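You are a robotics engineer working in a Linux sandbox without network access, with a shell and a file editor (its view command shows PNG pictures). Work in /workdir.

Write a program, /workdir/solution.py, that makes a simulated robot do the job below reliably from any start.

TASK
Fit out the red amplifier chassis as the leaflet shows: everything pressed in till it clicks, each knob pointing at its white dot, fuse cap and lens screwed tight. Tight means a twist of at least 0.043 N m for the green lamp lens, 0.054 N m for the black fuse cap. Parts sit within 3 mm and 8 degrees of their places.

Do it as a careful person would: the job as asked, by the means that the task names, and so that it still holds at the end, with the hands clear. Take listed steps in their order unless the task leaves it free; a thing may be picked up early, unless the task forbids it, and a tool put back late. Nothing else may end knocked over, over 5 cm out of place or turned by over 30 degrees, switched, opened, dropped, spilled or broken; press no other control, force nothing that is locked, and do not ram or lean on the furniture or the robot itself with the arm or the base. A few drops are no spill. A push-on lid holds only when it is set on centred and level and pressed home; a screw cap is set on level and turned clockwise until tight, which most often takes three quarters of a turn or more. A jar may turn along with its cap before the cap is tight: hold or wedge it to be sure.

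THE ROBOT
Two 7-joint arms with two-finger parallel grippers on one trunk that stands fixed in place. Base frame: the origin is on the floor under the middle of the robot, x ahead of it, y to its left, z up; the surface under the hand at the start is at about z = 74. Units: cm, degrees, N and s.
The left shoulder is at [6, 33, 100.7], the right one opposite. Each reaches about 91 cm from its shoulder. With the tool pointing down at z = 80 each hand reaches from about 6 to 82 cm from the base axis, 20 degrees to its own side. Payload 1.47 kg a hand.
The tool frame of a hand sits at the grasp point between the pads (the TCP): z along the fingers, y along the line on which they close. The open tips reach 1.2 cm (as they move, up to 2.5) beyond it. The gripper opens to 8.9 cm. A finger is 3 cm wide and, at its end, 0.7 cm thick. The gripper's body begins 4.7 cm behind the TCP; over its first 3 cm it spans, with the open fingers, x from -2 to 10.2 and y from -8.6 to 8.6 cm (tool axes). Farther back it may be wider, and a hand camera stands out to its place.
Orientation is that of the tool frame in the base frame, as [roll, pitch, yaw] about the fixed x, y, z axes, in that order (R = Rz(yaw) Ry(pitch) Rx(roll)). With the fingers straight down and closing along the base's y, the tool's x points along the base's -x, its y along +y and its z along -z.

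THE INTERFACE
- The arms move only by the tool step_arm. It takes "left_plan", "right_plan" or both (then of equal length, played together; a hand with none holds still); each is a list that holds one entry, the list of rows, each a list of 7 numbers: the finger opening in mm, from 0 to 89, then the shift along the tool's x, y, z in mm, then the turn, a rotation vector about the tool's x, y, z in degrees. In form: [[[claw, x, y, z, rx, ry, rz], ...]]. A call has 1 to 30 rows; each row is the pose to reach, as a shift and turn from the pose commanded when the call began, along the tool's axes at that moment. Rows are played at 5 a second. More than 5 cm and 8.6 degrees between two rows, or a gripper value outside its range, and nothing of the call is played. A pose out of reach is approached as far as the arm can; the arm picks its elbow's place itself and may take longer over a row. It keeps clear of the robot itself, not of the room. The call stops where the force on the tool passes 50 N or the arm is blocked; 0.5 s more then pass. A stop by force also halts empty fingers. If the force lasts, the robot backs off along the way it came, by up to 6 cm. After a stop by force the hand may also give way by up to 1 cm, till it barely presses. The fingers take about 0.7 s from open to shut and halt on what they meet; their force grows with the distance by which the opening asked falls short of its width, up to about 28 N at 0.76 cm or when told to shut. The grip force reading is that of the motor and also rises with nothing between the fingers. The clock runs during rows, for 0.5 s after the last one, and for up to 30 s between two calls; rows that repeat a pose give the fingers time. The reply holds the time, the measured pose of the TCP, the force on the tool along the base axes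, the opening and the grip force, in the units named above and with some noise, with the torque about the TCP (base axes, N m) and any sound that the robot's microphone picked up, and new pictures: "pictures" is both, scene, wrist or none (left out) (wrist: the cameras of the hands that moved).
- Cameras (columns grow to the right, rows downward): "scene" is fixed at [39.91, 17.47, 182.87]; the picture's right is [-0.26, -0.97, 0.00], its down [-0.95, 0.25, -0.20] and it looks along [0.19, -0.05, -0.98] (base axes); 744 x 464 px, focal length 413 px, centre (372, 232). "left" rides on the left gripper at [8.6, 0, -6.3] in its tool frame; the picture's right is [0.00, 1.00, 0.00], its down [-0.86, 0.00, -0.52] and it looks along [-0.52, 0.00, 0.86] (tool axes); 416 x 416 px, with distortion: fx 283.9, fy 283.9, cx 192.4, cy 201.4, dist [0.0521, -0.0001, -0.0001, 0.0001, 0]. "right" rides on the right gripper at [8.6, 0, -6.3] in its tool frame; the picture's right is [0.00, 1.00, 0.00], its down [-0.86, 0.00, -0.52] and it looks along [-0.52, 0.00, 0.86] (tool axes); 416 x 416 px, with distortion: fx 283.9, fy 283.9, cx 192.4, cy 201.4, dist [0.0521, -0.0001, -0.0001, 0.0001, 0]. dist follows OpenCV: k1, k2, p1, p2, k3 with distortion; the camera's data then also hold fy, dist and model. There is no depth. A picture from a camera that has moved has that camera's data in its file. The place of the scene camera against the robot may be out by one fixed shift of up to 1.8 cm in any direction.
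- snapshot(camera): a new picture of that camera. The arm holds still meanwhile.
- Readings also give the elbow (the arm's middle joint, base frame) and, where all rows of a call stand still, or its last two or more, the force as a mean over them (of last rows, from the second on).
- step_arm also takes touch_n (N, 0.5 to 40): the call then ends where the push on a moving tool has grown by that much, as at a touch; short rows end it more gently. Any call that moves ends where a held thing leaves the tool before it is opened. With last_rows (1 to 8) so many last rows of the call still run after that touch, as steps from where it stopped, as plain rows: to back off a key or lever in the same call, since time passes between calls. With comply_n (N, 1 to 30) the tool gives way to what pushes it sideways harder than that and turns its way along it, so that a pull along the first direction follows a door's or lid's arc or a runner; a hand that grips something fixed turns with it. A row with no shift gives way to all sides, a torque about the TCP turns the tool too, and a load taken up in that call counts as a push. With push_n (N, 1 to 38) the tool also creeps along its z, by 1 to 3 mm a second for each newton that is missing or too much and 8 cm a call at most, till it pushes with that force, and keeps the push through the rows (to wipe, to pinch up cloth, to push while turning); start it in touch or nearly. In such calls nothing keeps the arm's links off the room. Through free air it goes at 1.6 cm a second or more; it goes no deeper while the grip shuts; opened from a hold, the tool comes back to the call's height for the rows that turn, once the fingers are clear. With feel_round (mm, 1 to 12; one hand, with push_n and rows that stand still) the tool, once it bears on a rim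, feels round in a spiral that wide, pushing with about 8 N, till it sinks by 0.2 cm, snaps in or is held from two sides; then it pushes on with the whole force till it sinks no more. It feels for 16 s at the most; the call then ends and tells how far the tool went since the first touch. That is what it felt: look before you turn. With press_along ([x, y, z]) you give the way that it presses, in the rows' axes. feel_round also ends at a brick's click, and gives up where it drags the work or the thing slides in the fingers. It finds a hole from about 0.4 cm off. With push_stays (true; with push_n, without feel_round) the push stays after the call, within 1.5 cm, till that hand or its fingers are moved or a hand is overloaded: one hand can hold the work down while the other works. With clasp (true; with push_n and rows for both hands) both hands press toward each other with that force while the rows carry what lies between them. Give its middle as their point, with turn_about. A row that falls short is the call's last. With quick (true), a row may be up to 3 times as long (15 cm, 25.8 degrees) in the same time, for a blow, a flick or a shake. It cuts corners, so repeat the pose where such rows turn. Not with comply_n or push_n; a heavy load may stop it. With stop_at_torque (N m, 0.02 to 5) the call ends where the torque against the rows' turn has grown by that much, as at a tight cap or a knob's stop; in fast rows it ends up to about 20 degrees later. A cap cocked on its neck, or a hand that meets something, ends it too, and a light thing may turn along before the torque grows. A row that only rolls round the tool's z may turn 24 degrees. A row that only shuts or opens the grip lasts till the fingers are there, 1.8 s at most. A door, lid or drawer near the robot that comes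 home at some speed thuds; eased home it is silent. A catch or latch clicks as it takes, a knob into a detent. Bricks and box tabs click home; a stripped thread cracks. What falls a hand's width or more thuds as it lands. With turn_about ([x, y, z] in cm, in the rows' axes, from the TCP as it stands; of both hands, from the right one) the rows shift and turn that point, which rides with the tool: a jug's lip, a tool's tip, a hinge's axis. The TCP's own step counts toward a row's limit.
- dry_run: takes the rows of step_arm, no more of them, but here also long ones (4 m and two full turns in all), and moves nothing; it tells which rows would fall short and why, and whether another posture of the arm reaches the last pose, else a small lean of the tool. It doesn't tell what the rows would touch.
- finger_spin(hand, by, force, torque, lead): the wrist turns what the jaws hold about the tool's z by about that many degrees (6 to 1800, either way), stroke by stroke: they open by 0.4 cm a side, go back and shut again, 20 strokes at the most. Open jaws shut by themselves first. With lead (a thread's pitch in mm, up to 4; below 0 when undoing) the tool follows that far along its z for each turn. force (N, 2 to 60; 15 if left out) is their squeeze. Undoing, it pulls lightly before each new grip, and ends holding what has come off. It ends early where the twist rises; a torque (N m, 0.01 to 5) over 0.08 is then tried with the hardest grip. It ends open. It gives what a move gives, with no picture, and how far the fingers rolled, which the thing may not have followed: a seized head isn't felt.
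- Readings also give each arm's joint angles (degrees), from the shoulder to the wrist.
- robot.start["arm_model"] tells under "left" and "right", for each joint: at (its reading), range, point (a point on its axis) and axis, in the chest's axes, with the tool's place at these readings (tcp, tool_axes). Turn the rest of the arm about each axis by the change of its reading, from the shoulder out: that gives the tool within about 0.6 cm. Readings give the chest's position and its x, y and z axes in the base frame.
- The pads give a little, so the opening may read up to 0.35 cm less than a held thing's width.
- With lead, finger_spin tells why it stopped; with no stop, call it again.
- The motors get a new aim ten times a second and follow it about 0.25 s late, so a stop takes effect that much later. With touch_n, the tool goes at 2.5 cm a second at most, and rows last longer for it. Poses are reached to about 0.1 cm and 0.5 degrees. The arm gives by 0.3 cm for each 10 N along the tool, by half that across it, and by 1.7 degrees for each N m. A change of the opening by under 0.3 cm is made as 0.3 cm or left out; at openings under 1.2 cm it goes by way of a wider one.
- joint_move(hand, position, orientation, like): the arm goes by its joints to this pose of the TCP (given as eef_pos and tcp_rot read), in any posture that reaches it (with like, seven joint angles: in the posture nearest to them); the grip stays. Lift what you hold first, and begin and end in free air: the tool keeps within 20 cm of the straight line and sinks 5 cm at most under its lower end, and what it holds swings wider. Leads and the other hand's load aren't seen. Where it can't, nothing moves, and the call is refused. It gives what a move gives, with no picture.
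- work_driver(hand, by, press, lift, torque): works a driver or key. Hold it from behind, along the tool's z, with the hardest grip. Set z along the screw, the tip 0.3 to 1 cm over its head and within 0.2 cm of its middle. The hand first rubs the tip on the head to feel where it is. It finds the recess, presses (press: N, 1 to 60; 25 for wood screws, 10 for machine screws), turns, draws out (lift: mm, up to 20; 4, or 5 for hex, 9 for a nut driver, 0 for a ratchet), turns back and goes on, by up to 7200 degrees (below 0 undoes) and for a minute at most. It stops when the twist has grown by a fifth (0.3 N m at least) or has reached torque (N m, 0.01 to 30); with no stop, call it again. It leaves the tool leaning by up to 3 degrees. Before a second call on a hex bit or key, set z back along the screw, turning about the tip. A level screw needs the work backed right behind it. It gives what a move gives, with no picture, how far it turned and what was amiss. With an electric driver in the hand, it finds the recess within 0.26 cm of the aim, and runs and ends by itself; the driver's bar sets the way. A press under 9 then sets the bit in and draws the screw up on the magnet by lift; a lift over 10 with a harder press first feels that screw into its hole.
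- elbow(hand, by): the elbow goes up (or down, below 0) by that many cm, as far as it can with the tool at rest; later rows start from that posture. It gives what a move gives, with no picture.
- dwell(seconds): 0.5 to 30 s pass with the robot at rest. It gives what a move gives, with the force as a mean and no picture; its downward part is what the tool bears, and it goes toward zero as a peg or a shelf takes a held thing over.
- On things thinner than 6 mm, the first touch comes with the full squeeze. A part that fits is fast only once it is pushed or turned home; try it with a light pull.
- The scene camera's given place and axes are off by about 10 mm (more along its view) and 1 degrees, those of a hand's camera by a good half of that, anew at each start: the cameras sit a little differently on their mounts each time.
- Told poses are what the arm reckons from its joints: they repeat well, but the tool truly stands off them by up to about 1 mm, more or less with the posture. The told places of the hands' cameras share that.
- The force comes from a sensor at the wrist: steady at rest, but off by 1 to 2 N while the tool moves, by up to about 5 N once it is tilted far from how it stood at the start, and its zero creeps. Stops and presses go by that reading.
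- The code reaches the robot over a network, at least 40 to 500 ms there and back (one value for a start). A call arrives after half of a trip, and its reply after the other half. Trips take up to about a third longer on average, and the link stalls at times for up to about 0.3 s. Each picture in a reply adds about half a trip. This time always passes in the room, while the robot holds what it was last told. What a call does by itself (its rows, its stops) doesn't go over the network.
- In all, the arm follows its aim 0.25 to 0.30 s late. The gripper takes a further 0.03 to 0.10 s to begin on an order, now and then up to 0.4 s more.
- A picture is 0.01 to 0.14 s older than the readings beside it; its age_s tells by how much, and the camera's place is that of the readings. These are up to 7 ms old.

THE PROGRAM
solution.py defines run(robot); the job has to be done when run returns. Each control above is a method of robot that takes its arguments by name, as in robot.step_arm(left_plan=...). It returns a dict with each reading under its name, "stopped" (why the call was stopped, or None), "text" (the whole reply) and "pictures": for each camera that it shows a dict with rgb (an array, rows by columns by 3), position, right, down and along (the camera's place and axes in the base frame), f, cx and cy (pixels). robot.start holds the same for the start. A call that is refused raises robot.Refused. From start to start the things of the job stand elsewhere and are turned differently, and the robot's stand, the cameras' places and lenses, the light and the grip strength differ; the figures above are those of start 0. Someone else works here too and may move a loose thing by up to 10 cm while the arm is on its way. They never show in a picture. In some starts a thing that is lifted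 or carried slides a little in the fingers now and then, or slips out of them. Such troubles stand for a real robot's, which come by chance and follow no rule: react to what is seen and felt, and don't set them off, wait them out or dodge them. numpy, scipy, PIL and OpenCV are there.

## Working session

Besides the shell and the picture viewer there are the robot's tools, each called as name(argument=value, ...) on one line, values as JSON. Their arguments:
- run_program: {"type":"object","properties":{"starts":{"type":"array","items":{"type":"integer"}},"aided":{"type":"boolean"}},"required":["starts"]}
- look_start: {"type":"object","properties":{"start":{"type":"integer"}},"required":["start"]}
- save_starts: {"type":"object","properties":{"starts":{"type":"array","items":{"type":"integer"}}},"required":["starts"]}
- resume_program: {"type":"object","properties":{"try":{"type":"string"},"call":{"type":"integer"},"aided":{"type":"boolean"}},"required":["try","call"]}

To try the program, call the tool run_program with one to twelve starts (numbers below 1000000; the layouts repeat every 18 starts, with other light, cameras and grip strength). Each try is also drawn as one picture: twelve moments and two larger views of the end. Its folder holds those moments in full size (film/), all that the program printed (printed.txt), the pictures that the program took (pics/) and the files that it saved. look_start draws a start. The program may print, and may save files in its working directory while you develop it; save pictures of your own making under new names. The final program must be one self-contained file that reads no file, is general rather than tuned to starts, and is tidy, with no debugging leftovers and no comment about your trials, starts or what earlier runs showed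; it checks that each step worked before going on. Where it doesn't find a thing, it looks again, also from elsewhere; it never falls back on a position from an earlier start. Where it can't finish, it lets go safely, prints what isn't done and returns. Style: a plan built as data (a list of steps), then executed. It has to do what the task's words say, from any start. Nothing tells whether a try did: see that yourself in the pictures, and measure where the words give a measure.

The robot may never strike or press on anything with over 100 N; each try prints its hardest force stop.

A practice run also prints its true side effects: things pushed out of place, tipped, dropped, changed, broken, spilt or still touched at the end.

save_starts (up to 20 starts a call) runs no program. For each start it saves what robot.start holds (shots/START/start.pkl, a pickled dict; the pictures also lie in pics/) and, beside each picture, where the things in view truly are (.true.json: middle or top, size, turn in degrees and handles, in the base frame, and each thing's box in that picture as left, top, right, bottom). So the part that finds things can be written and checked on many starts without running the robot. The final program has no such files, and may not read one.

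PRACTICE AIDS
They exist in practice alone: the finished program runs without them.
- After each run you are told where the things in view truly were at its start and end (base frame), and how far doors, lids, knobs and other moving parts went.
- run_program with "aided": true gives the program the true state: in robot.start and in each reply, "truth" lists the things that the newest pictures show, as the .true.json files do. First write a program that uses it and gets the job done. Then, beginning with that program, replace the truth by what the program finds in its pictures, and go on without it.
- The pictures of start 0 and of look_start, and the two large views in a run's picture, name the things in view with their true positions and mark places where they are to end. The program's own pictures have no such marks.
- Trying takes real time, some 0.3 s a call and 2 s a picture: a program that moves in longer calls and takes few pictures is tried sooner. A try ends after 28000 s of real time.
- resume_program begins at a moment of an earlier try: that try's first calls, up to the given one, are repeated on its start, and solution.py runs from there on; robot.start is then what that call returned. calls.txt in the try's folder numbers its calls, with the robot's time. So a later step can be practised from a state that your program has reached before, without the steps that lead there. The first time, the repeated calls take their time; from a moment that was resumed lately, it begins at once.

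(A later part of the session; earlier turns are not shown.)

View /workdir/pics/z0.png

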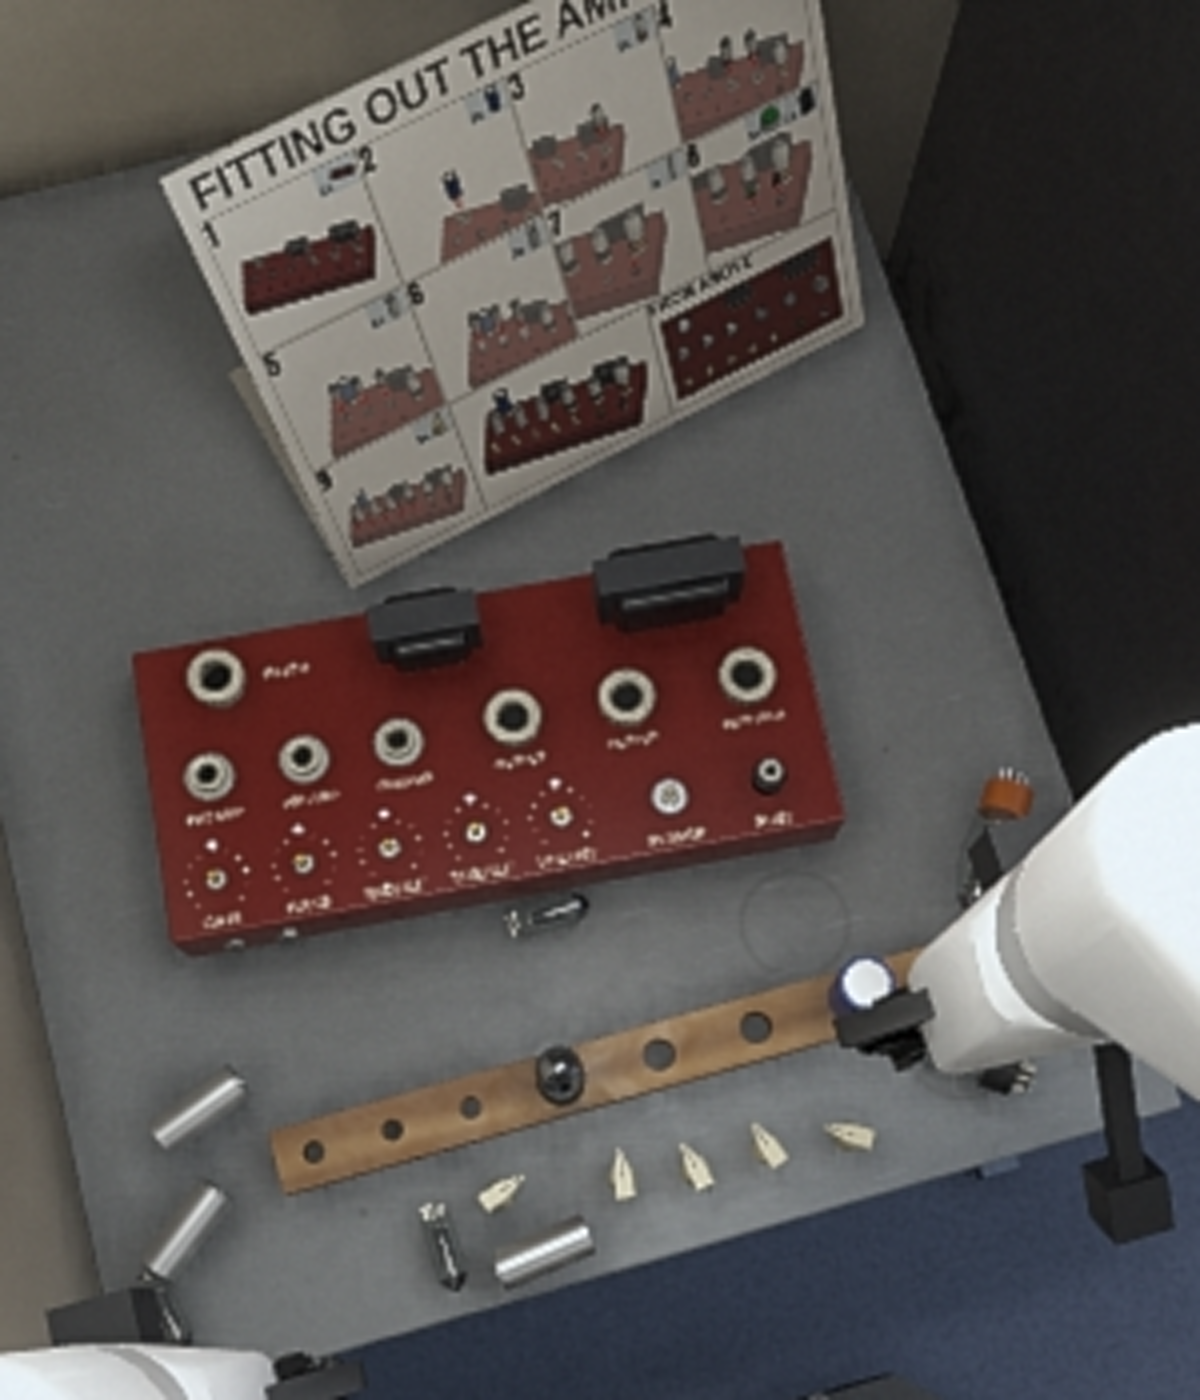

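View /workdir/pics/m0.png

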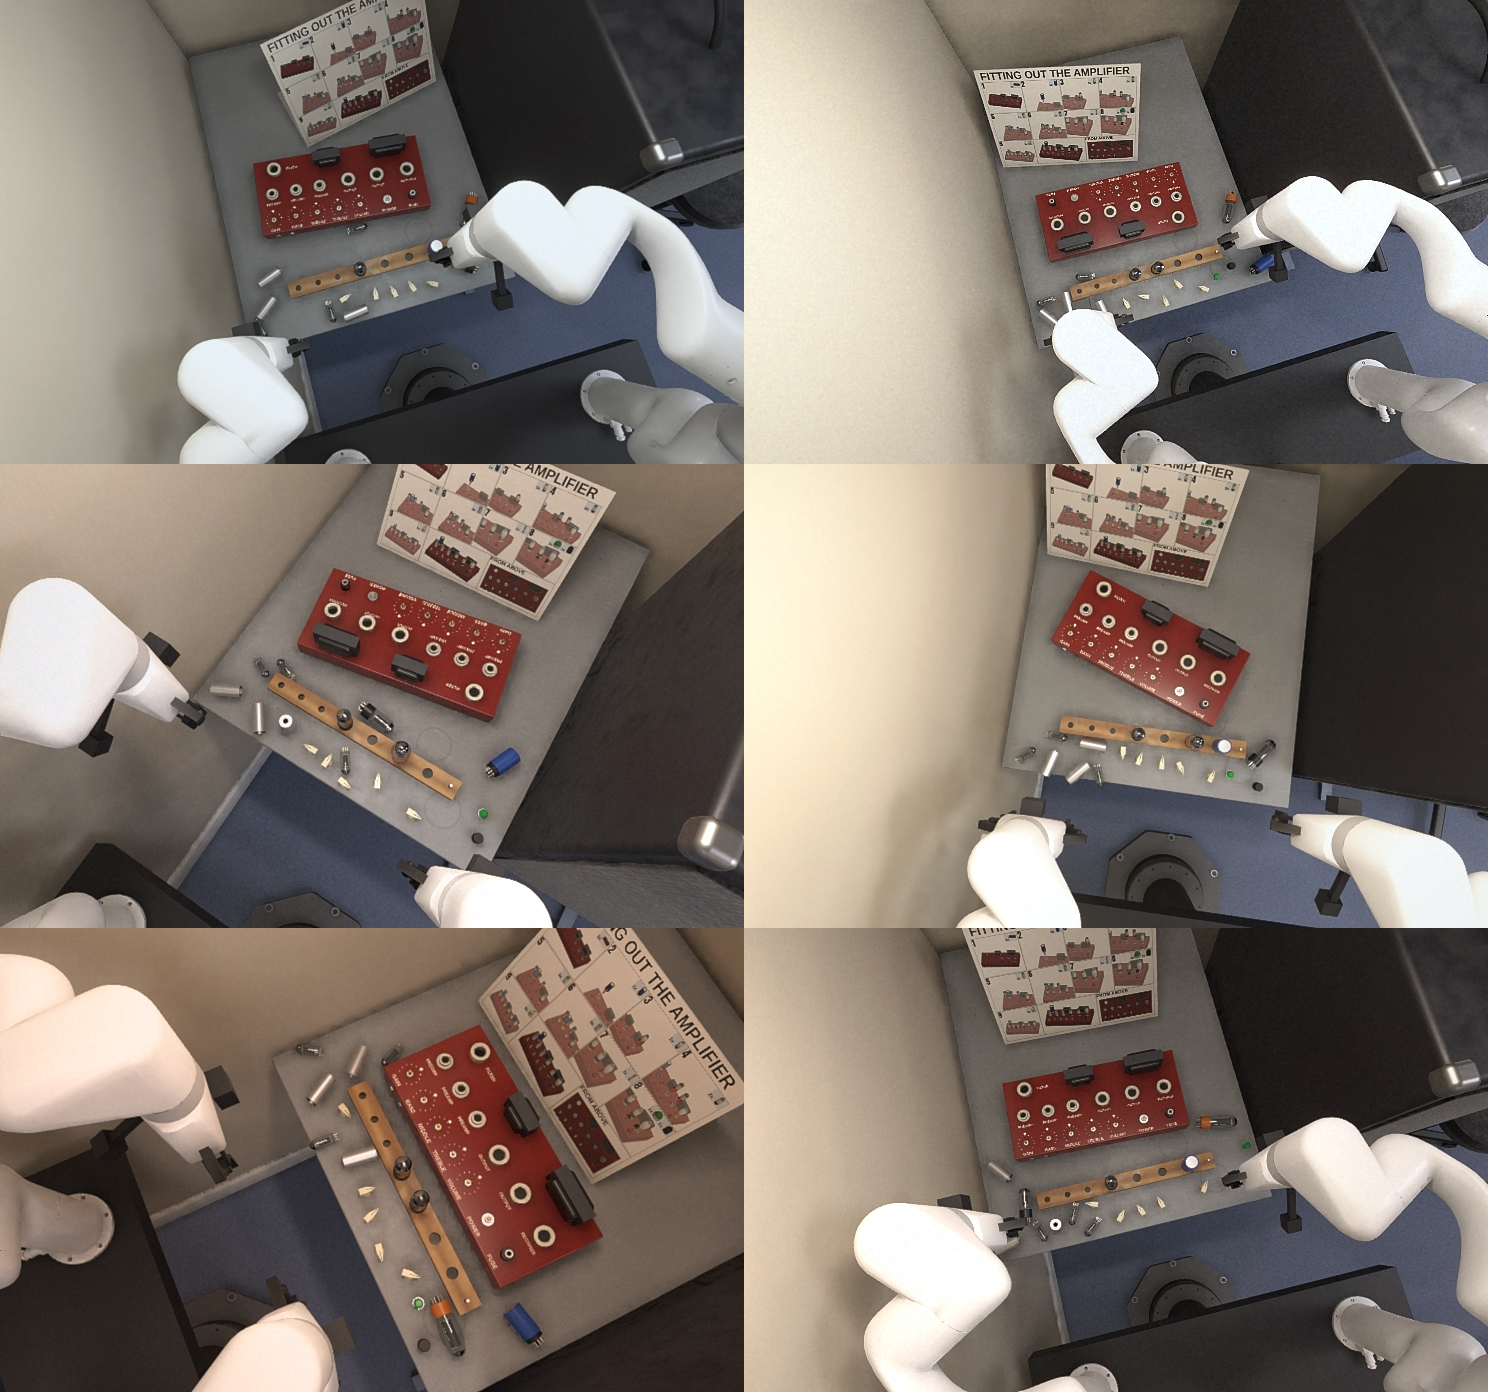

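View /workdir/pics/m1.png

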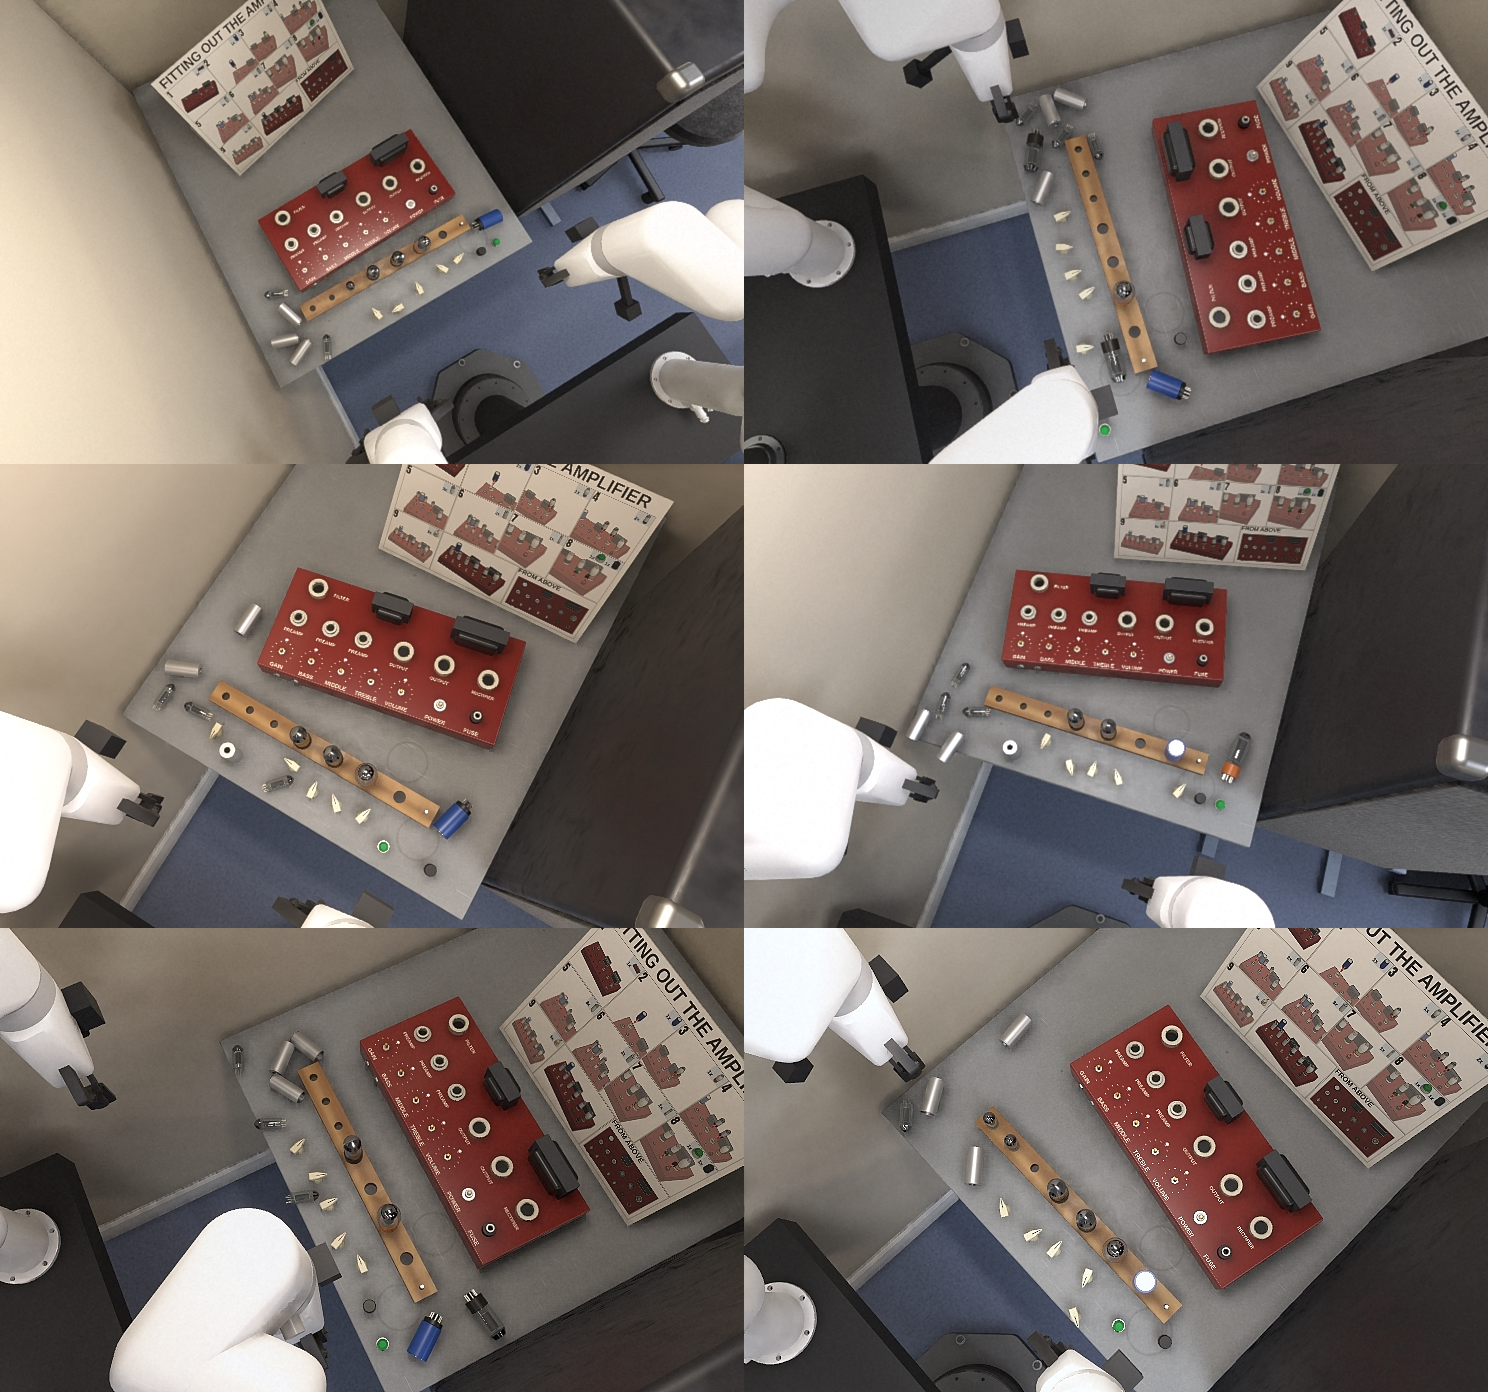

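View /workdir/pics/m2.png

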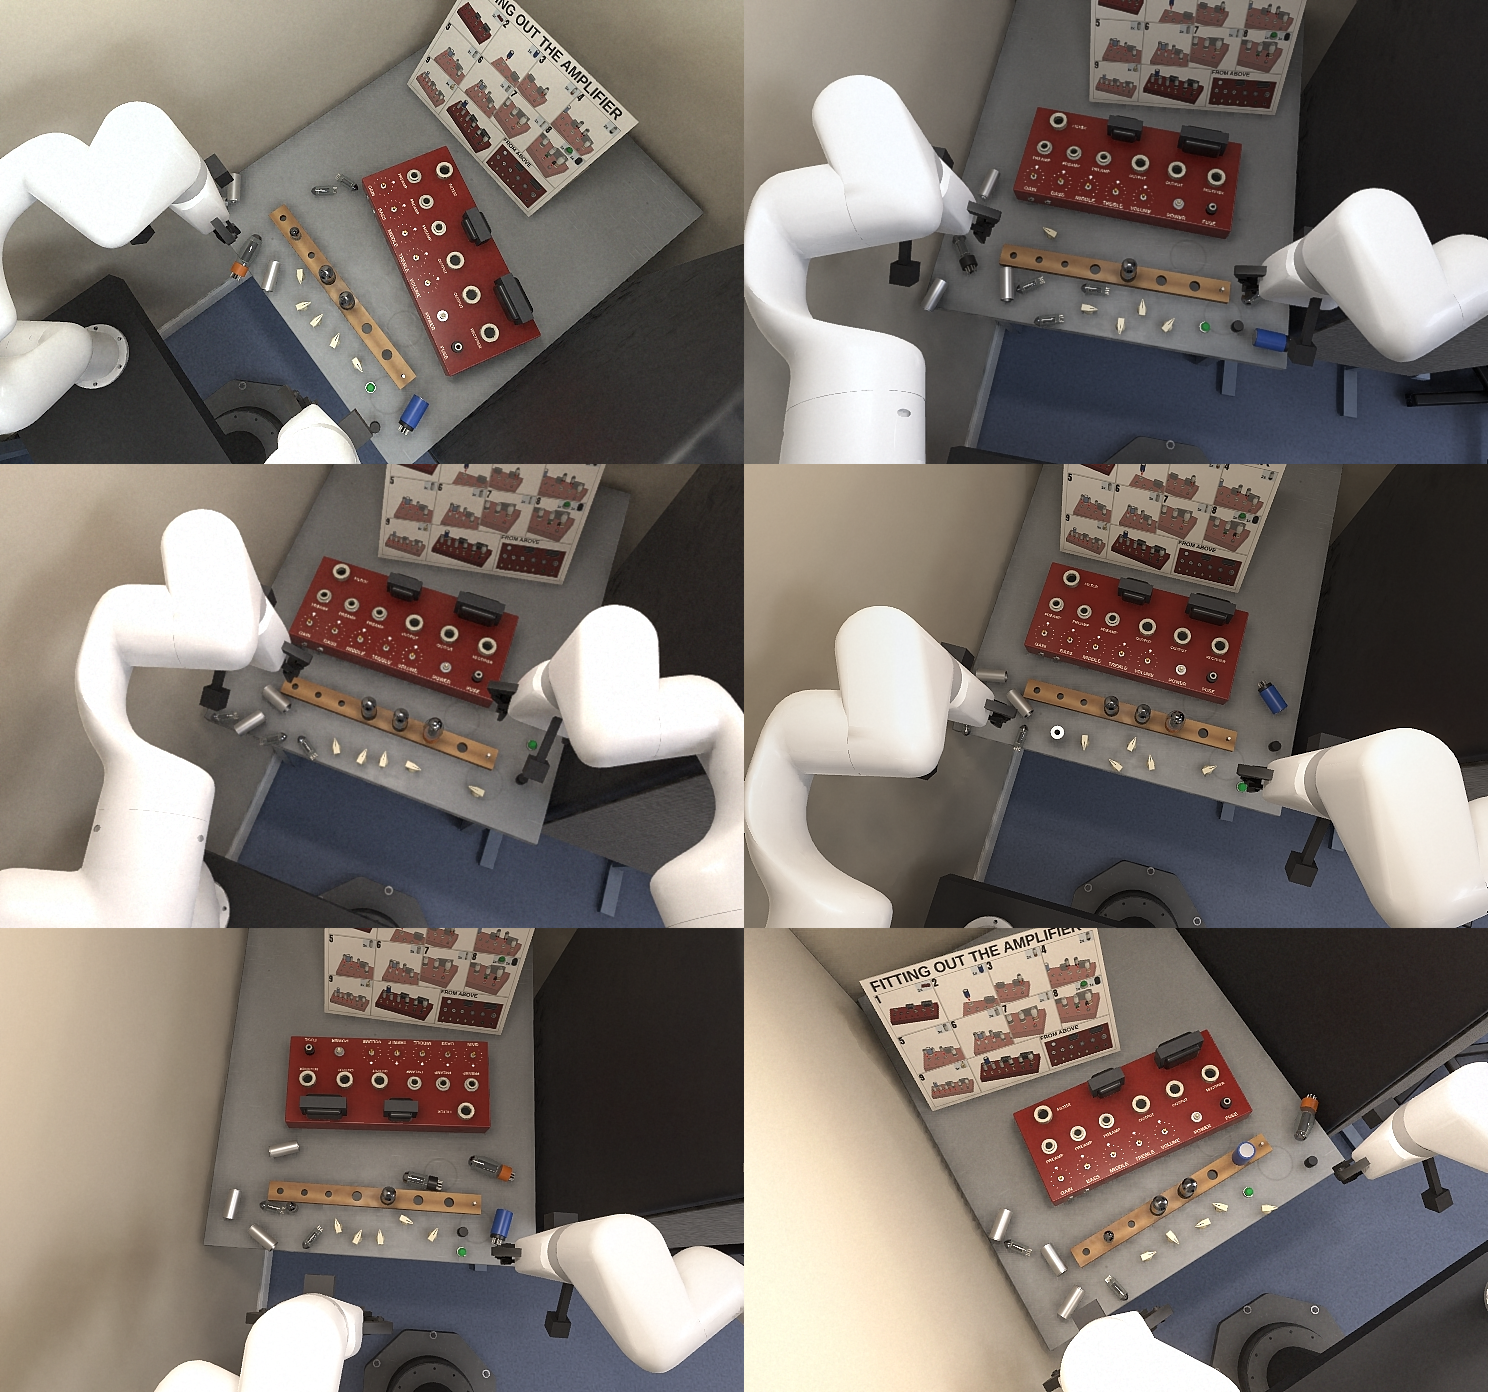

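```bash
cd /workdir; cat > tr.py <<'E'
import json,pickle
for i in range(18):
    T={}
    for c in ('scene','left','right'):
        for t in json.load(open(f'shots/{i}/pics/000_{c}.true.json'))['things']:
            T[(t['name'],tuple(t['centre']))]=t
    s=pickle.load(open(f'shots/{i}/start.pkl','rb'))
    print('==',i,s['left_eef_pos'],s['right_eef_pos'],s['chest position'])
    out=[]
    for k,t in sorted(T.items()):
        out.append(f"{t['name'].split()[-2][:4]}{t['name'].split()[-1][:3]}({t['centre'][0]:.0f},{t['centre'][1]:.0f},{t['centre'][2]:.1f}) y{t['yaw']:.0f} t{t['tilt']}")
    print('; '.join(out))
E
python3 tr.py; cat shots/*/pics/*.true.json | grep -o '"name": "[^"]*", "centre": [^]]*], "size": [^]]*]' | sed 's/"centre.*"size"//' | sort | uniq -c
```

```text
== 0 [38.65, 36.81, 106.98] [46.2, -2.19, 110.32] [-0.01, 0.0, 100.71]
outpval(47,-9,75.5) y138 t92; outpval(52,17,78.8) y-90 t0; filtcap(52,-3,78.1) y-90 t0; poinkno(45,10,75.0) y-77 t0; poinkno(45,5,75.0) y-72 t0; poinkno(46,15,75.0) y-97 t0; poinkno(47,22,75.0) y-161 t0; amplcha(75,16,79.5) y-95 t0; shiecan(42,21,75.3) y-83 t90; shiecan(50,42,75.3) y128 t90; shiecan(57,40,75.3) y111 t90; preaval(44,27,75.0) y-178 t90; preaval(45,45,75.0) y-167 t90; preaval(64,15,75.0) y-90 t90; rectval(60,-15,75.8) y-113 t87; cartfus(52,-8,75.6) y-90 t0
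== 1 [42.58, 36.19, 103.84] [51.96, -1.48, 103.38] [-0.0, 0.01, 100.69]
outpval(52,15,78.8) y-90 t0; outpval(52,22,78.8) y-90 t0; filtcap(45,-14,75.7) y75 t90; poinkno(43,16,75.0) y-84 t0; poinkno(46,27,75.0) y-74 t0; poinkno(46,21,75.0) y-23 t0; poinkno(47,11,75.0) y-64 t0; amplcha(72,22,79.5) y88 t0; shiecan(45,33,75.3) y10 t90; shiecan(48,49,75.3) y37 t90; shiecan(50,42,75.3) y-179 t90; preaval(43,44,75.0) y-145 t90; preaval(52,49,75.0) y93 t90; preaval(56,36,75.0) y77 t90; rectval(64,-12,75.8) y-111 t87; cartfus(52,-3,75.6) y-90 t0
== 2 [46.07, 34.52, 107.34] [44.32, -13.28, 105.41] [0.01, 0.01, 100.7]
outpval(62,17,78.8) y-90 t0; outpval(67,12,75.6) y-96 t92; filtcap(72,-15,75.7) y156 t90; poinkno(52,10,75.0) y173 t0; poinkno(54,16,75.0) y-92 t0; poinkno(54,20,75.0) y2 t0; poinkno(56,5,75.0) y-64 t0; amplcha(85,15,79.5) y100 t0; shiecan(54,33,75.3) y-143 t90; shiecan(55,43,75.3) y-63 t90; shiecan(56,27,77.1) y-90 t0; preaval(56,13,75.0) y-55 t90; preaval(64,40,75.0) y-116 t90; preaval(66,35,75.0) y-19 t90; rectval(62,4,79.7) y-90 t0; cartfus(62,-8,75.6) y-90 t0
== 3 [38.96, 38.31, 105.39] [45.97, -5.13, 111.26] [-0.0, 0.01, 100.7]
outpval(57,-8,75.5) y-122 t92; outpval(58,22,78.8) y-90 t0; filtcap(58,2,78.1) y-90 t0; poinkno(51,10,75.0) y123 t0; poinkno(52,15,75.0) y-89 t0; poinkno(52,21,75.0) y-102 t0; poinkno(53,25,75.0) y94 t0; amplcha(79,22,79.5) y-110 t0; shiecan(46,35,75.3) y20 t90; shiecan(48,42,75.3) y164 t90; shiecan(53,32,75.3) y-93 t90; preaval(46,30,75.0) y-70 t90; preaval(49,48,75.0) y-45 t90; preaval(54,42,75.0) y-5 t90; rectval(58,9,79.7) y-90 t0; cartfus(58,-3,75.6) y-90 t0
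== 4 [38.42, 25.81, 107.44] [39.05, -2.93, 105.58] [-0.01, -0.0, 100.71]
outpval(62,10,78.8) y-90 t0; outpval(62,17,78.8) y-90 t0; filtcap(70,-16,75.7) y-78 t90; poinkno(53,6,75.0) y168 t0; poinkno(54,12,75.0) y-72 t0; poinkno(56,17,75.0) y-99 t0; poinkno(58,32,75.0) y-167 t0; amplcha(78,14,79.5) y-90 t0; shiecan(56,38,75.3) y-150 t90; shiecan(57,23,75.3) y171 t90; shiecan(64,40,75.3) y42 t90; preaval(52,29,75.0) y85 t90; preaval(57,47,75.0) y145 t90; preaval(71,39,75.0) y-160 t90; rectval(58,-10,75.8) y8 t87; cartfus(62,-8,75.6) y-90 t0
== 5 [45.86, 39.15, 110.44] [45.21, -9.82, 102.03] [-0.01, 0.01, 100.71]
outpval(52,17,78.8) y-90 t0; outpval(52,39,75.5) y77 t92; filtcap(52,-3,78.1) y-90 t0; poinkno(44,16,75.0) y-131 t0; poinkno(45,12,75.0) y-67 t0; poinkno(45,6,75.0) y-74 t0; poinkno(49,23,75.0) y-20 t0; amplcha(73,16,79.5) y-92 t0; shiecan(44,45,75.3) y105 t90; shiecan(46,32,77.1) y-90 t0; shiecan(62,44,75.3) y-141 t90; preaval(43,24,75.0) y129 t90; preaval(45,37,75.0) y-161 t90; preaval(47,28,75.0) y155 t90; rectval(62,-13,75.8) y0 t87; cartfus(52,-8,75.6) y-90 t0
== 6 [37.5, 27.09, 107.44] [44.71, -11.91, 105.31] [-0.01, 0.01, 100.71]
outpval(62,10,78.8) y-90 t0; outpval(62,17,78.8) y-90 t0; filtcap(60,-14,75.7) y85 t90; poinkno(52,16,75.0) y2 t0; poinkno(54,21,75.0) y-77 t0; poinkno(54,9,75.0) y-92 t0; poinkno(56,2,75.0) y-59 t0; amplcha(78,12,79.5) y-87 t0; shiecan(55,40,75.3) y-156 t90; shiecan(59,42,75.3) y-15 t90; shiecan(64,39,75.3) y19 t90; preaval(53,35,75.0) y-24 t90; preaval(62,23,77.7) y-90 t0; preaval(70,40,75.0) y66 t90; rectval(62,4,79.7) y-90 t0; cartfus(62,-8,75.6) y-90 t0
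== 7 [47.81, 40.13, 102.43] [45.88, -6.35, 102.29] [0.01, -0.0, 100.72]
outpval(49,41,75.6) y160 t92; outpval(53,-1,75.5) y-176 t92; filtcap(60,-8,75.7) y-38 t90; poinkno(50,21,75.0) y-106 t0; poinkno(50,15,75.0) y-86 t0; poinkno(51,27,75.0) y-83 t0; poinkno(52,11,75.0) y-71 t0; amplcha(80,16,79.5) y84 t0; shiecan(49,33,75.3) y53 t90; shiecan(54,48,75.3) y95 t90; shiecan(59,49,75.3) y141 t90; preaval(50,49,75.0) y-142 t90; preaval(55,42,75.0) y128 t90; preaval(61,38,75.0) y-88 t90; rectval(58,9,79.7) y-90 t0; cartfus(58,-3,75.6) y-90 t0
== 8 [39.18, 36.29, 109.63] [38.99, 4.0, 110.88] [-0.01, -0.01, 100.7]
outpval(58,20,78.8) y-90 t0; outpval(58,27,78.8) y-90 t0; filtcap(59,-3,75.7) y-106 t90; poinkno(51,16,75.0) y-43 t0; poinkno(51,21,75.0) y-85 t0; poinkno(51,42,75.0) y91 t0; poinkno(53,27,75.0) y-7 t0; amplcha(79,21,79.5) y-80 t0; shiecan(49,36,77.1) y-113 t0; shiecan(58,53,75.3) y113 t90; shiecan(72,48,75.3) y0 t90; preaval(49,27,75.0) y-42 t90; preaval(52,53,75.0) y-1 t90; preaval(53,47,75.0) y94 t90; rectval(58,14,79.7) y-90 t0; cartfus(58,2,75.6) y-90 t0
== 9 [41.34, 33.77, 107.84] [38.37, -7.7, 106.23] [0.01, -0.0, 100.69]
outpval(62,10,78.8) y-90 t0; outpval(62,17,78.8) y-90 t0; filtcap(62,-3,78.1) y-90 t0; poinkno(54,15,75.0) y123 t0; poinkno(55,6,75.0) y-56 t0; poinkno(55,11,75.0) y-96 t0; poinkno(57,22,75.0) y81 t0; amplcha(84,16,79.5) y-78 t0; shiecan(50,39,75.3) y167 t90; shiecan(53,47,75.3) y175 t90; shiecan(53,27,77.1) y-86 t0; preaval(58,44,75.0) y5 t90; preaval(59,37,75.0) y106 t90; preaval(65,43,75.0) y-10 t90; rectval(66,-15,75.8) y95 t87; cartfus(62,-8,75.6) y-90 t0
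== 10 [35.19, 36.16, 109.94] [46.27, 0.7, 107.9] [-0.0, -0.01, 100.7]
outpval(62,22,78.8) y-90 t0; outpval(70,-11,75.6) y-152 t92; filtcap(60,-10,75.7) y35 t90; poinkno(54,10,75.0) y-66 t0; poinkno(55,28,75.0) y-68 t0; poinkno(55,16,75.0) y-89 t0; poinkno(56,21,75.0) y-109 t0; amplcha(82,17,79.5) y-90 t0; shiecan(57,39,75.3) y-141 t90; shiecan(59,44,75.3) y123 t90; shiecan(64,45,75.3) y-67 t90; preaval(52,19,75.0) y75 t89; preaval(52,48,75.0) y69 t90; preaval(52,34,75.0) y67 t90; rectval(62,9,79.7) y-90 t0; cartfus(62,-3,75.6) y-90 t0
== 11 [48.11, 40.26, 105.94] [38.62, -6.46, 105.72] [-0.01, -0.02, 100.71]
outpval(52,10,78.8) y-90 t0; outpval(52,17,78.8) y-90 t0; filtcap(52,-3,78.1) y-90 t0; poinkno(44,22,75.0) y-28 t0; poinkno(45,15,75.0) y-107 t0; poinkno(46,11,75.0) y-85 t0; poinkno(46,4,75.0) y115 t0; amplcha(74,8,79.5) y-101 t0; shiecan(45,30,75.3) y44 t90; shiecan(48,44,75.3) y-146 t90; shiecan(66,44,75.3) y9 t90; preaval(43,45,75.0) y-133 t90; preaval(52,28,77.7) y-90 t0; preaval(52,34,77.7) y-90 t0; rectval(52,4,79.7) y-90 t0; cartfus(52,-8,75.6) y-90 t0
== 12 [43.16, 31.39, 103.63] [38.63, -6.48, 110.76] [0.01, -0.0, 100.72]
outpval(52,10,78.8) y-90 t0; outpval(52,17,78.8) y-90 t0; filtcap(49,-15,75.7) y-160 t90; poinkno(45,16,75.0) y-107 t0; poinkno(46,11,75.0) y-82 t0; poinkno(46,6,75.0) y-64 t0; poinkno(48,21,75.0) y147 t0; amplcha(75,5,79.5) y-105 t0; shiecan(42,46,75.3) y-42 t90; shiecan(43,25,75.3) y-141 t90; shiecan(48,46,75.3) y54 t90; preaval(52,28,77.7) y-90 t0; preaval(63,33,75.0) y146 t90; preaval(68,32,75.0) y-72 t90; rectval(42,31,75.8) y-86 t84; cartfus(52,-8,75.6) y-90 t0
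== 13 [46.43, 45.42, 107.17] [46.22, -1.94, 102.01] [-0.01, -0.0, 100.7]
outpval(51,53,75.5) y120 t92; outpval(52,20,78.8) y-90 t0; filtcap(44,-9,75.7) y-93 t90; poinkno(42,20,75.0) y93 t0; poinkno(45,27,75.0) y180 t0; poinkno(47,17,75.0) y-84 t0; poinkno(59,38,75.0) y-21 t0; amplcha(74,24,79.5) y-92 t0; shiecan(42,57,75.3) y44 t90; shiecan(47,43,75.3) y-165 t90; shiecan(67,52,75.3) y-8 t90; preaval(41,34,75.0) y107 t90; preaval(47,39,75.0) y124 t90; preaval(49,26,75.0) y92 t90; rectval(54,-6,75.8) y-123 t87; cartfus(52,2,75.6) y-90 t0
== 14 [45.05, 30.23, 108.44] [51.77, -9.52, 104.13] [-0.0, 0.01, 100.69]
outpval(52,10,78.8) y-90 t0; outpval(52,17,78.8) y-90 t0; filtcap(66,-15,75.7) y-155 t90; poinkno(44,15,75.0) y-98 t0; poinkno(44,21,75.0) y-59 t0; poinkno(45,11,75.0) y-83 t0; poinkno(45,5,75.0) y175 t0; amplcha(72,17,79.5) y-89 t0; shiecan(42,39,75.3) y146 t90; shiecan(49,36,75.3) y-111 t90; shiecan(56,41,75.3) y-81 t90; preaval(41,33,75.0) y-149 t89; preaval(41,45,75.0) y116 t90; preaval(42,26,75.0) y58 t90; rectval(52,4,79.7) y-90 t0; cartfus(52,-8,75.6) y-90 t0
== 15 [46.05, 39.88, 108.16] [45.94, -5.42, 111.19] [-0.01, 0.0, 100.7]
outpval(58,15,78.8) y-90 t0; outpval(58,22,78.8) y-90 t0; filtcap(69,-10,75.7) y45 t90; poinkno(46,18,75.0) y-25 t0; poinkno(49,11,75.0) y-67 t0; poinkno(49,26,75.0) y101 t0; poinkno(52,16,75.0) y-102 t0; amplcha(75,21,79.5) y-91 t0; shiecan(49,31,77.1) y-71 t0; shiecan(54,41,75.3) y-124 t90; shiecan(58,49,75.3) y-80 t90; preaval(47,39,75.0) y-92 t90; preaval(47,51,75.0) y103 t90; preaval(53,50,75.0) y72 t90; rectval(58,9,79.7) y-90 t0; cartfus(58,-3,75.6) y-90 t0
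== 16 [36.17, 28.92, 110.87] [46.22, -2.31, 101.04] [0.0, -0.0, 100.69]
outpval(58,20,78.8) y-90 t0; outpval(62,13,75.5) y165 t92; filtcap(53,-4,75.7) y165 t90; poinkno(49,26,75.0) y-112 t0; poinkno(49,22,75.0) y-82 t0; poinkno(51,31,75.0) y-69 t0; poinkno(53,16,75.0) y156 t0; amplcha(83,22,79.5) y92 t0; shiecan(48,46,75.3) y-125 t90; shiecan(54,53,75.3) y173 t90; shiecan(67,44,75.3) y-73 t90; preaval(48,36,75.0) y144 t90; preaval(54,45,75.0) y79 t90; preaval(54,40,76.8) y-59 t0; rectval(66,-2,75.8) y175 t87; cartfus(58,2,75.6) y-90 t0
== 17 [42.98, 36.47, 108.61] [44.96, -11.03, 101.48] [0.02, 0.0, 100.7]
outpval(58,10,78.8) y-90 t0; outpval(58,17,78.8) y-90 t0; filtcap(58,-3,78.1) y-90 t0; poinkno(50,11,75.0) y-9 t0; poinkno(51,23,75.0) y171 t0; poinkno(51,18,75.0) y101 t0; poinkno(51,6,75.0) y-51 t0; amplcha(76,11,79.5) y-96 t0; shiecan(51,41,75.3) y116 t90; shiecan(60,40,75.3) y3 t90; shiecan(71,45,75.4) y40 t90; preaval(48,32,75.0) y-169 t90; preaval(58,28,77.7) y-90 t0; preaval(65,45,75.0) y-53 t90; rectval(57,-19,75.8) y-129 t87; cartfus(58,-8,75.6) y-90 t0
    108 "name": "black-based output valve", : [3.2, 3.2, 8.6]
     54 "name": "blue filter capacitor", : [3.5, 3.5, 7.3]
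    216 "name": "cream pointer knob", : [1.9, 3.1, 2.0]
     54 "name": "red amplifier chassis", : [44.0, 20.0, 11.0]
    162 "name": "silver shielding can", : [2.7, 2.7, 6.2]
    162 "name": "small preamp valve", : [2.0, 2.0, 5.7]
     54 "name": "tan-based rectifier valve", : [3.9, 3.9, 10.4]
     54 "name": "white cartridge fuse", : [0.6, 0.6, 3.2]
```

look_start(start=8)

```text
clock: 0.0
left_eef_pos: [39.18, 36.29, 109.63]
left_tcp_rot: [-179.9, 0.1, 180.0]
left_wrist_force: [0.0, 0.0, 0.0]
left_ft_torque: [0.0, 0.0, 0.0]
left_finger_gap: 8.87
left_grasp_force: 0.0
left_joint angles: [-64.4, -40.3, 38.9, 120.6, 24.2, 92.5, 148.4]
left_elbow: [2.09, 17.29, 125.71]
right_eef_pos: [38.99, 4.0, 110.88]
right_tcp_rot: [180.0, 0.0, 180.0]
right_wrist_force: [0.0, 0.0, 0.0]
right_ft_torque: [0.0, 0.0, 0.0]
right_finger_gap: 8.87
right_grasp_force: 0.1
right_joint angles: [43.8, 4.2, 4.7, 88.7, -0.4, 87.1, -131.4]
right_elbow: [10.99, -27.6, 129.49]
chest position: [-0.01, -0.01, 100.7]
chest axes: [[1.0, 0.0, 0.0], [0.0, 1.0, 0.0], [0.0, 0.0, 1.0]]
pictures: runs/002_start8/pics/000_scene.png, runs/002_start8/pics/000_right.png, runs/002_start8/pics/000_left.png
```

View /workdir/runs/002_start8/pics/000_scene.png

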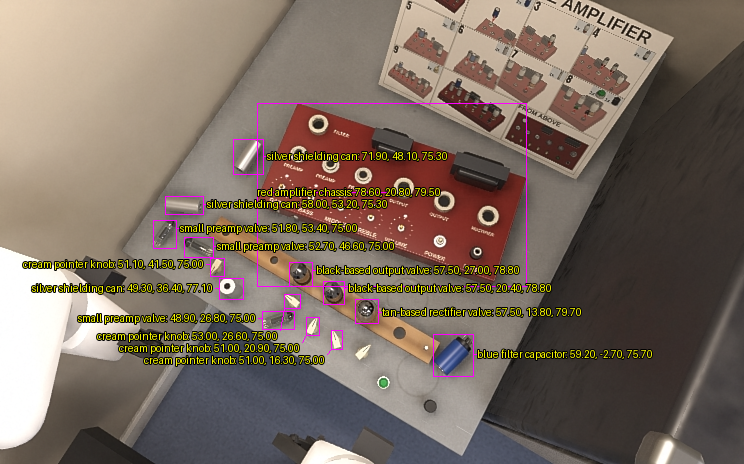

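```bash
cd /workdir; ls -R runs | head -30; python3 -c "
import pickle,numpy as np
for i in range(18):
    s=pickle.load(open(f'shots/{i}/start.pkl','rb'))
    p=s['pictures']
    print(i,'scene',p['scene']['position'],round(p['scene']['f']),'L',p['left']['f'],p['left']['cx'],p['left']['cy'],p['left']['dist'][:2],'R',p['right']['f'],p['right']['cx'],p['right']['dist'][0], np.round(p['left']['position']-s['left_eef_pos'],2), p['left']['along'])
"; cat shots/0/pics/000_right.true.json | tr '}' '\n' | grep -v valve
```

```text
runs:
002_start8

runs/002_start8:
pics

runs/002_start8/pics:
000_left.json
000_left.png
000_right.json
000_right.png
000_scene.json
000_scene.png
0 scene [ 39.91  17.47 182.87] 413 L 283.9 192.4 201.4 [ 0.0521 -0.0001] R 283.9 192.4 0.0521 [-8.65 -0.06  6.4 ] [ 0.515  -0.0018 -0.8572]
1 scene [ 45.74  32.15 182.84] 358 L 283.9 192.4 201.4 [ 0.0521 -0.0001] R 283.9 192.4 0.0521 [-8.53 -0.01  6.39] [ 5.173e-01  3.000e-04 -8.557e-01]
2 scene [ 44.    -1.   174.62] 481 L 283.9 192.4 201.4 [ 0.0521 -0.0001] R 283.9 192.4 0.0521 [-8.55 -0.01  6.33] [ 5.189e-01  6.000e-04 -8.548e-01]
3 scene [ 53.14  27.8  183.7 ] 441 L 283.9 192.4 201.4 [ 0.0521 -0.0001] R 283.9 192.4 0.0521 [-8.62  0.06  6.41] [ 5.161e-01  7.000e-04 -8.566e-01]
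4 scene [ 49.22  -3.35 174.5 ] 554 L 283.9 192.4 201.4 [ 0.0521 -0.0001] R 283.9 192.4 0.0521 [-8.68 -0.06  6.41] [ 0.5149 -0.001  -0.8573]
5 scene [ 40.98  17.73 178.38] 405 L 283.9 192.4 201.4 [ 0.0521 -0.0001] R 283.9 192.4 0.0521 [-8.61  0.09  6.32] [ 5.160e-01 -8.000e-04 -8.566e-01]
6 scene [ 54.17  22.65 179.77] 431 L 283.9 192.4 201.4 [ 0.0521 -0.0001] R 283.9 192.4 0.0521 [-8.64 -0.06  6.4 ] [ 0.5163  0.0011 -0.8564]
7 scene [ 52.44  -5.36 177.2 ] 563 L 283.9 192.4 201.4 [ 0.0521 -0.0001] R 283.9 192.4 0.0521 [-8.68 -0.02  6.41] [ 0.5164 -0.0009 -0.8563]
8 scene [ 47.88   7.71 179.96] 580 L 283.9 192.4 201.4 [ 0.0521 -0.0001] R 283.9 192.4 0.0521 [-8.59  0.08  6.37] [ 0.5188 -0.002  -0.8549]
9 scene [ 41.98   3.32 179.92] 539 L 283.9 192.4 201.4 [ 0.0521 -0.0001] R 283.9 192.4 0.0521 [-8.73  0.07  6.35] [ 0.5185  0.0014 -0.8551]
10 scene [ 51.7   -9.28 177.48] 617 L 283.9 192.4 201.4 [ 0.0521 -0.0001] R 283.9 192.4 0.0521 [-8.64  0.02  6.39] [ 5.173e-01  6.000e-04 -8.559e-01]
11 scene [ 4.6840e+01 -9.0000e-02  1.8066e+02] 627 L 283.9 192.4 201.4 [ 0.0521 -0.0001] R 283.9 192.4 0.0521 [-8.67 -0.04  6.3 ] [ 5.174e-01 -2.000e-04 -8.558e-01]
12 scene [ 48.16  -3.06 179.49] 494 L 283.9 192.4 201.4 [ 0.0521 -0.0001] R 283.9 192.4 0.0521 [-8.62  0.06  6.37] [ 5.177e-01 -6.000e-04 -8.556e-01]
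13 scene [ 26.32  20.03 174.11] 506 L 283.9 192.4 201.4 [ 0.0521 -0.0001] R 283.9 192.4 0.0521 [-8.59 -0.06  6.41] [ 0.5172  0.0011 -0.8558]
14 scene [ 24.6    4.04 176.77] 516 L 283.9 192.4 201.4 [ 0.0521 -0.0001] R 283.9 192.4 0.0521 [-8.56 -0.08  6.39] [ 0.5159  0.0021 -0.8567]
15 scene [ 38.93  15.53 175.61] 483 L 283.9 192.4 201.4 [ 0.0521 -0.0001] R 283.9 192.4 0.0521 [-8.66 -0.04  6.41] [ 5.158e-01 -4.000e-04 -8.567e-01]
16 scene [ 43.39  23.25 177.45] 469 L 283.9 192.4 201.4 [ 0.0521 -0.0001] R 283.9 192.4 0.0521 [-8.63 -0.07  6.39] [ 5.159e-01 -1.000e-04 -8.567e-01]
17 scene [ 49.31  33.09 180.46] 533 L 283.9 192.4 201.4 [ 0.0521 -0.0001] R 283.9 192.4 0.0521 [-8.61 -0.08  6.36] [ 0.5183 -0.0013 -0.8553]
{"time_s": 0.0, "things": [{"name": "red amplifier chassis", "centre": [75.2, 15.8, 79.5], "size": [44.0, 20.0, 11.0], "yaw": -95.0, "tilt": 0, "foot_top_z": [74.0, 85.0], "box": [166, 203, 420, 332]
, {"name": "white cartridge fuse", "centre": [52.5, -8.0, 75.6], "size": [0.6, 0.6, 3.2], "yaw": -90.0, "tilt": 0, "foot_top_z": [74.0, 77.2], "box": [147, 140, 153, 148]
, {"name": "silver shielding can", "centre": [50.0, 42.4, 75.3], "size": [2.7, 2.7, 6.2], "yaw": 128.0, "tilt": 90, "foot_top_z": [74.0, 76.7]
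, {"name": "silver shielding can", "centre": [42.4, 21.0, 75.3], "size": [2.7, 2.7, 6.2], "yaw": -83.0, "tilt": 90, "foot_top_z": [74.0, 76.7], "box": [342, 43, 408, 77]
, {"name": "silver shielding can", "centre": [57.3, 39.9, 75.3], "size": [2.7, 2.7, 6.2], "yaw": 111.0, "tilt": 90, "foot_top_z": [74.0, 76.7]
, {"name": "blue filter capacitor", "centre": [52.5, -2.8, 78.1], "size": [3.5, 3.5, 7.3], "yaw": -90.0, "tilt": 0, "foot_top_z": [74.5, 81.8], "box": [170, 131, 197, 171]
, {"name": "cream pointer knob", "centre": [46.8, 22.5, 75.0], "size": [1.9, 3.1, 2.0], "yaw": -161.0, "tilt": 0, "foot_top_z": [74.0, 76.0], "box": [360, 88, 389, 104]
, {"name": "cream pointer knob", "centre": [45.8, 14.8, 75.0], "size": [1.9, 3.1, 2.0], "yaw": -97.0, "tilt": 0, "foot_top_z": [74.0, 76.0], "box": [306, 78, 327, 105]
, {"name": "cream pointer knob", "centre": [45.0, 10.2, 75.0], "size": [1.9, 3.1, 2.0], "yaw": -77.0, "tilt": 0, "foot_top_z": [74.0, 76.0], "box": [272, 71, 288, 99]
, {"name": "cream pointer knob", "centre": [45.1, 5.4, 75.0], "size": [1.9, 3.1, 2.0], "yaw": -72.0, "tilt": 0, "foot_top_z": [74.0, 76.0], "box": [237, 73, 251, 100]
]
```

```bash
cd /workdir; cat > kin_test.py <<'E'
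import pickle,numpy as np
from scipy.spatial.transform import Rotation as Rot
np.set_printoptions(precision=3,suppress=True,linewidth=150)
for i in (0,1):
  s=pickle.load(open(f'shots/{i}/start.pkl','rb'))
  for h in ('left','right'):
    m=s['arm_model'][h]
    P=np.array(m['point']);A=np.array(m['axis']);A/=np.linalg.norm(A,axis=1)[:,None]
    tcp=np.array(m['tcp']);R=np.array(m['tool_axes']).T
    for j in range(7):
        r=Rot.from_rotvec(-A[j]*np.radians(m['at'][j])).as_matrix()
        P[j+1:]=(P[j+1:]-P[j])@r.T+P[j];A[j+1:]=A[j+1:]@r.T
        tcp=r@(tcp-P[j])+P[j];R=r@R
    print(h);print(np.c_[P,A]);print(tcp,R)
E
python3 kin_test.py
```

```text
left
[[ 6.    33.     0.     0.     0.    -1.   ]
 [ 6.    33.     0.    -0.     1.     0.   ]
 [ 5.997 32.997 29.296  0.    -0.    -1.   ]
 [11.251 33.004 29.3   -0.     1.    -0.   ]
 [ 3.5   32.996 63.546  0.    -0.    -1.   ]
 [ 3.5   32.996 63.546 -0.     1.     0.   ]
 [-4.101 32.995 73.251  0.    -0.    -1.   ]]
[-4.099 32.997 88.221] [[-1.  0. -0.]
 [-0. -1.  0.]
 [-0.  0.  1.]]
right
[[  6.    -33.      0.      0.      0.      1.   ]
 [  6.    -33.      0.      0.      1.      0.   ]
 [  6.002 -32.998  29.296   0.     -0.      1.   ]
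 [ 11.25  -32.998  29.299  -0.      1.     -0.   ]
 [  3.504 -32.998  63.549  -0.      0.      1.   ]
 [  3.504 -32.998  63.549  -0.      1.      0.   ]
 [ -4.097 -33.001  73.243   0.     -0.      1.   ]]
[ -4.1   -33.008  88.223] [[-1. -0.  0.]
 [ 0. -1. -0.]
 [ 0. -0.  1.]]
left
[[ 6.    33.     0.     0.     0.    -1.   ]
 [ 6.    33.     0.    -0.     1.     0.   ]
 [ 5.999 32.998 29.296 -0.    -0.    -1.   ]
 [11.25  33.003 29.303  0.     1.     0.   ]
 [ 3.507 33.001 63.559 -0.     0.    -1.   ]
 [ 3.507 33.001 63.559  0.     1.     0.   ]
 [-4.085 32.996 73.258 -0.     0.    -1.   ]]
[-4.082 32.988 88.238] [[-1. -0.  0.]
 [ 0. -1. -0.]
 [ 0. -0.  1.]]
right
[[  6.    -33.      0.      0.      0.      1.   ]
 [  6.    -33.      0.      0.      1.      0.   ]
 [  5.999 -33.003  29.295   0.     -0.      1.   ]
 [ 11.25  -32.999  29.303   0.      1.     -0.   ]
 [  3.502 -33.     63.554  -0.      0.      1.   ]
 [  3.502 -33.     63.554   0.      1.     -0.   ]
 [ -4.094 -32.995  73.258   0.      0.      1.   ]]
[ -4.089 -32.998  88.238] [[-1.  0.  0.]
 [-0. -1.  0.]
 [ 0.  0.  1.]]
```

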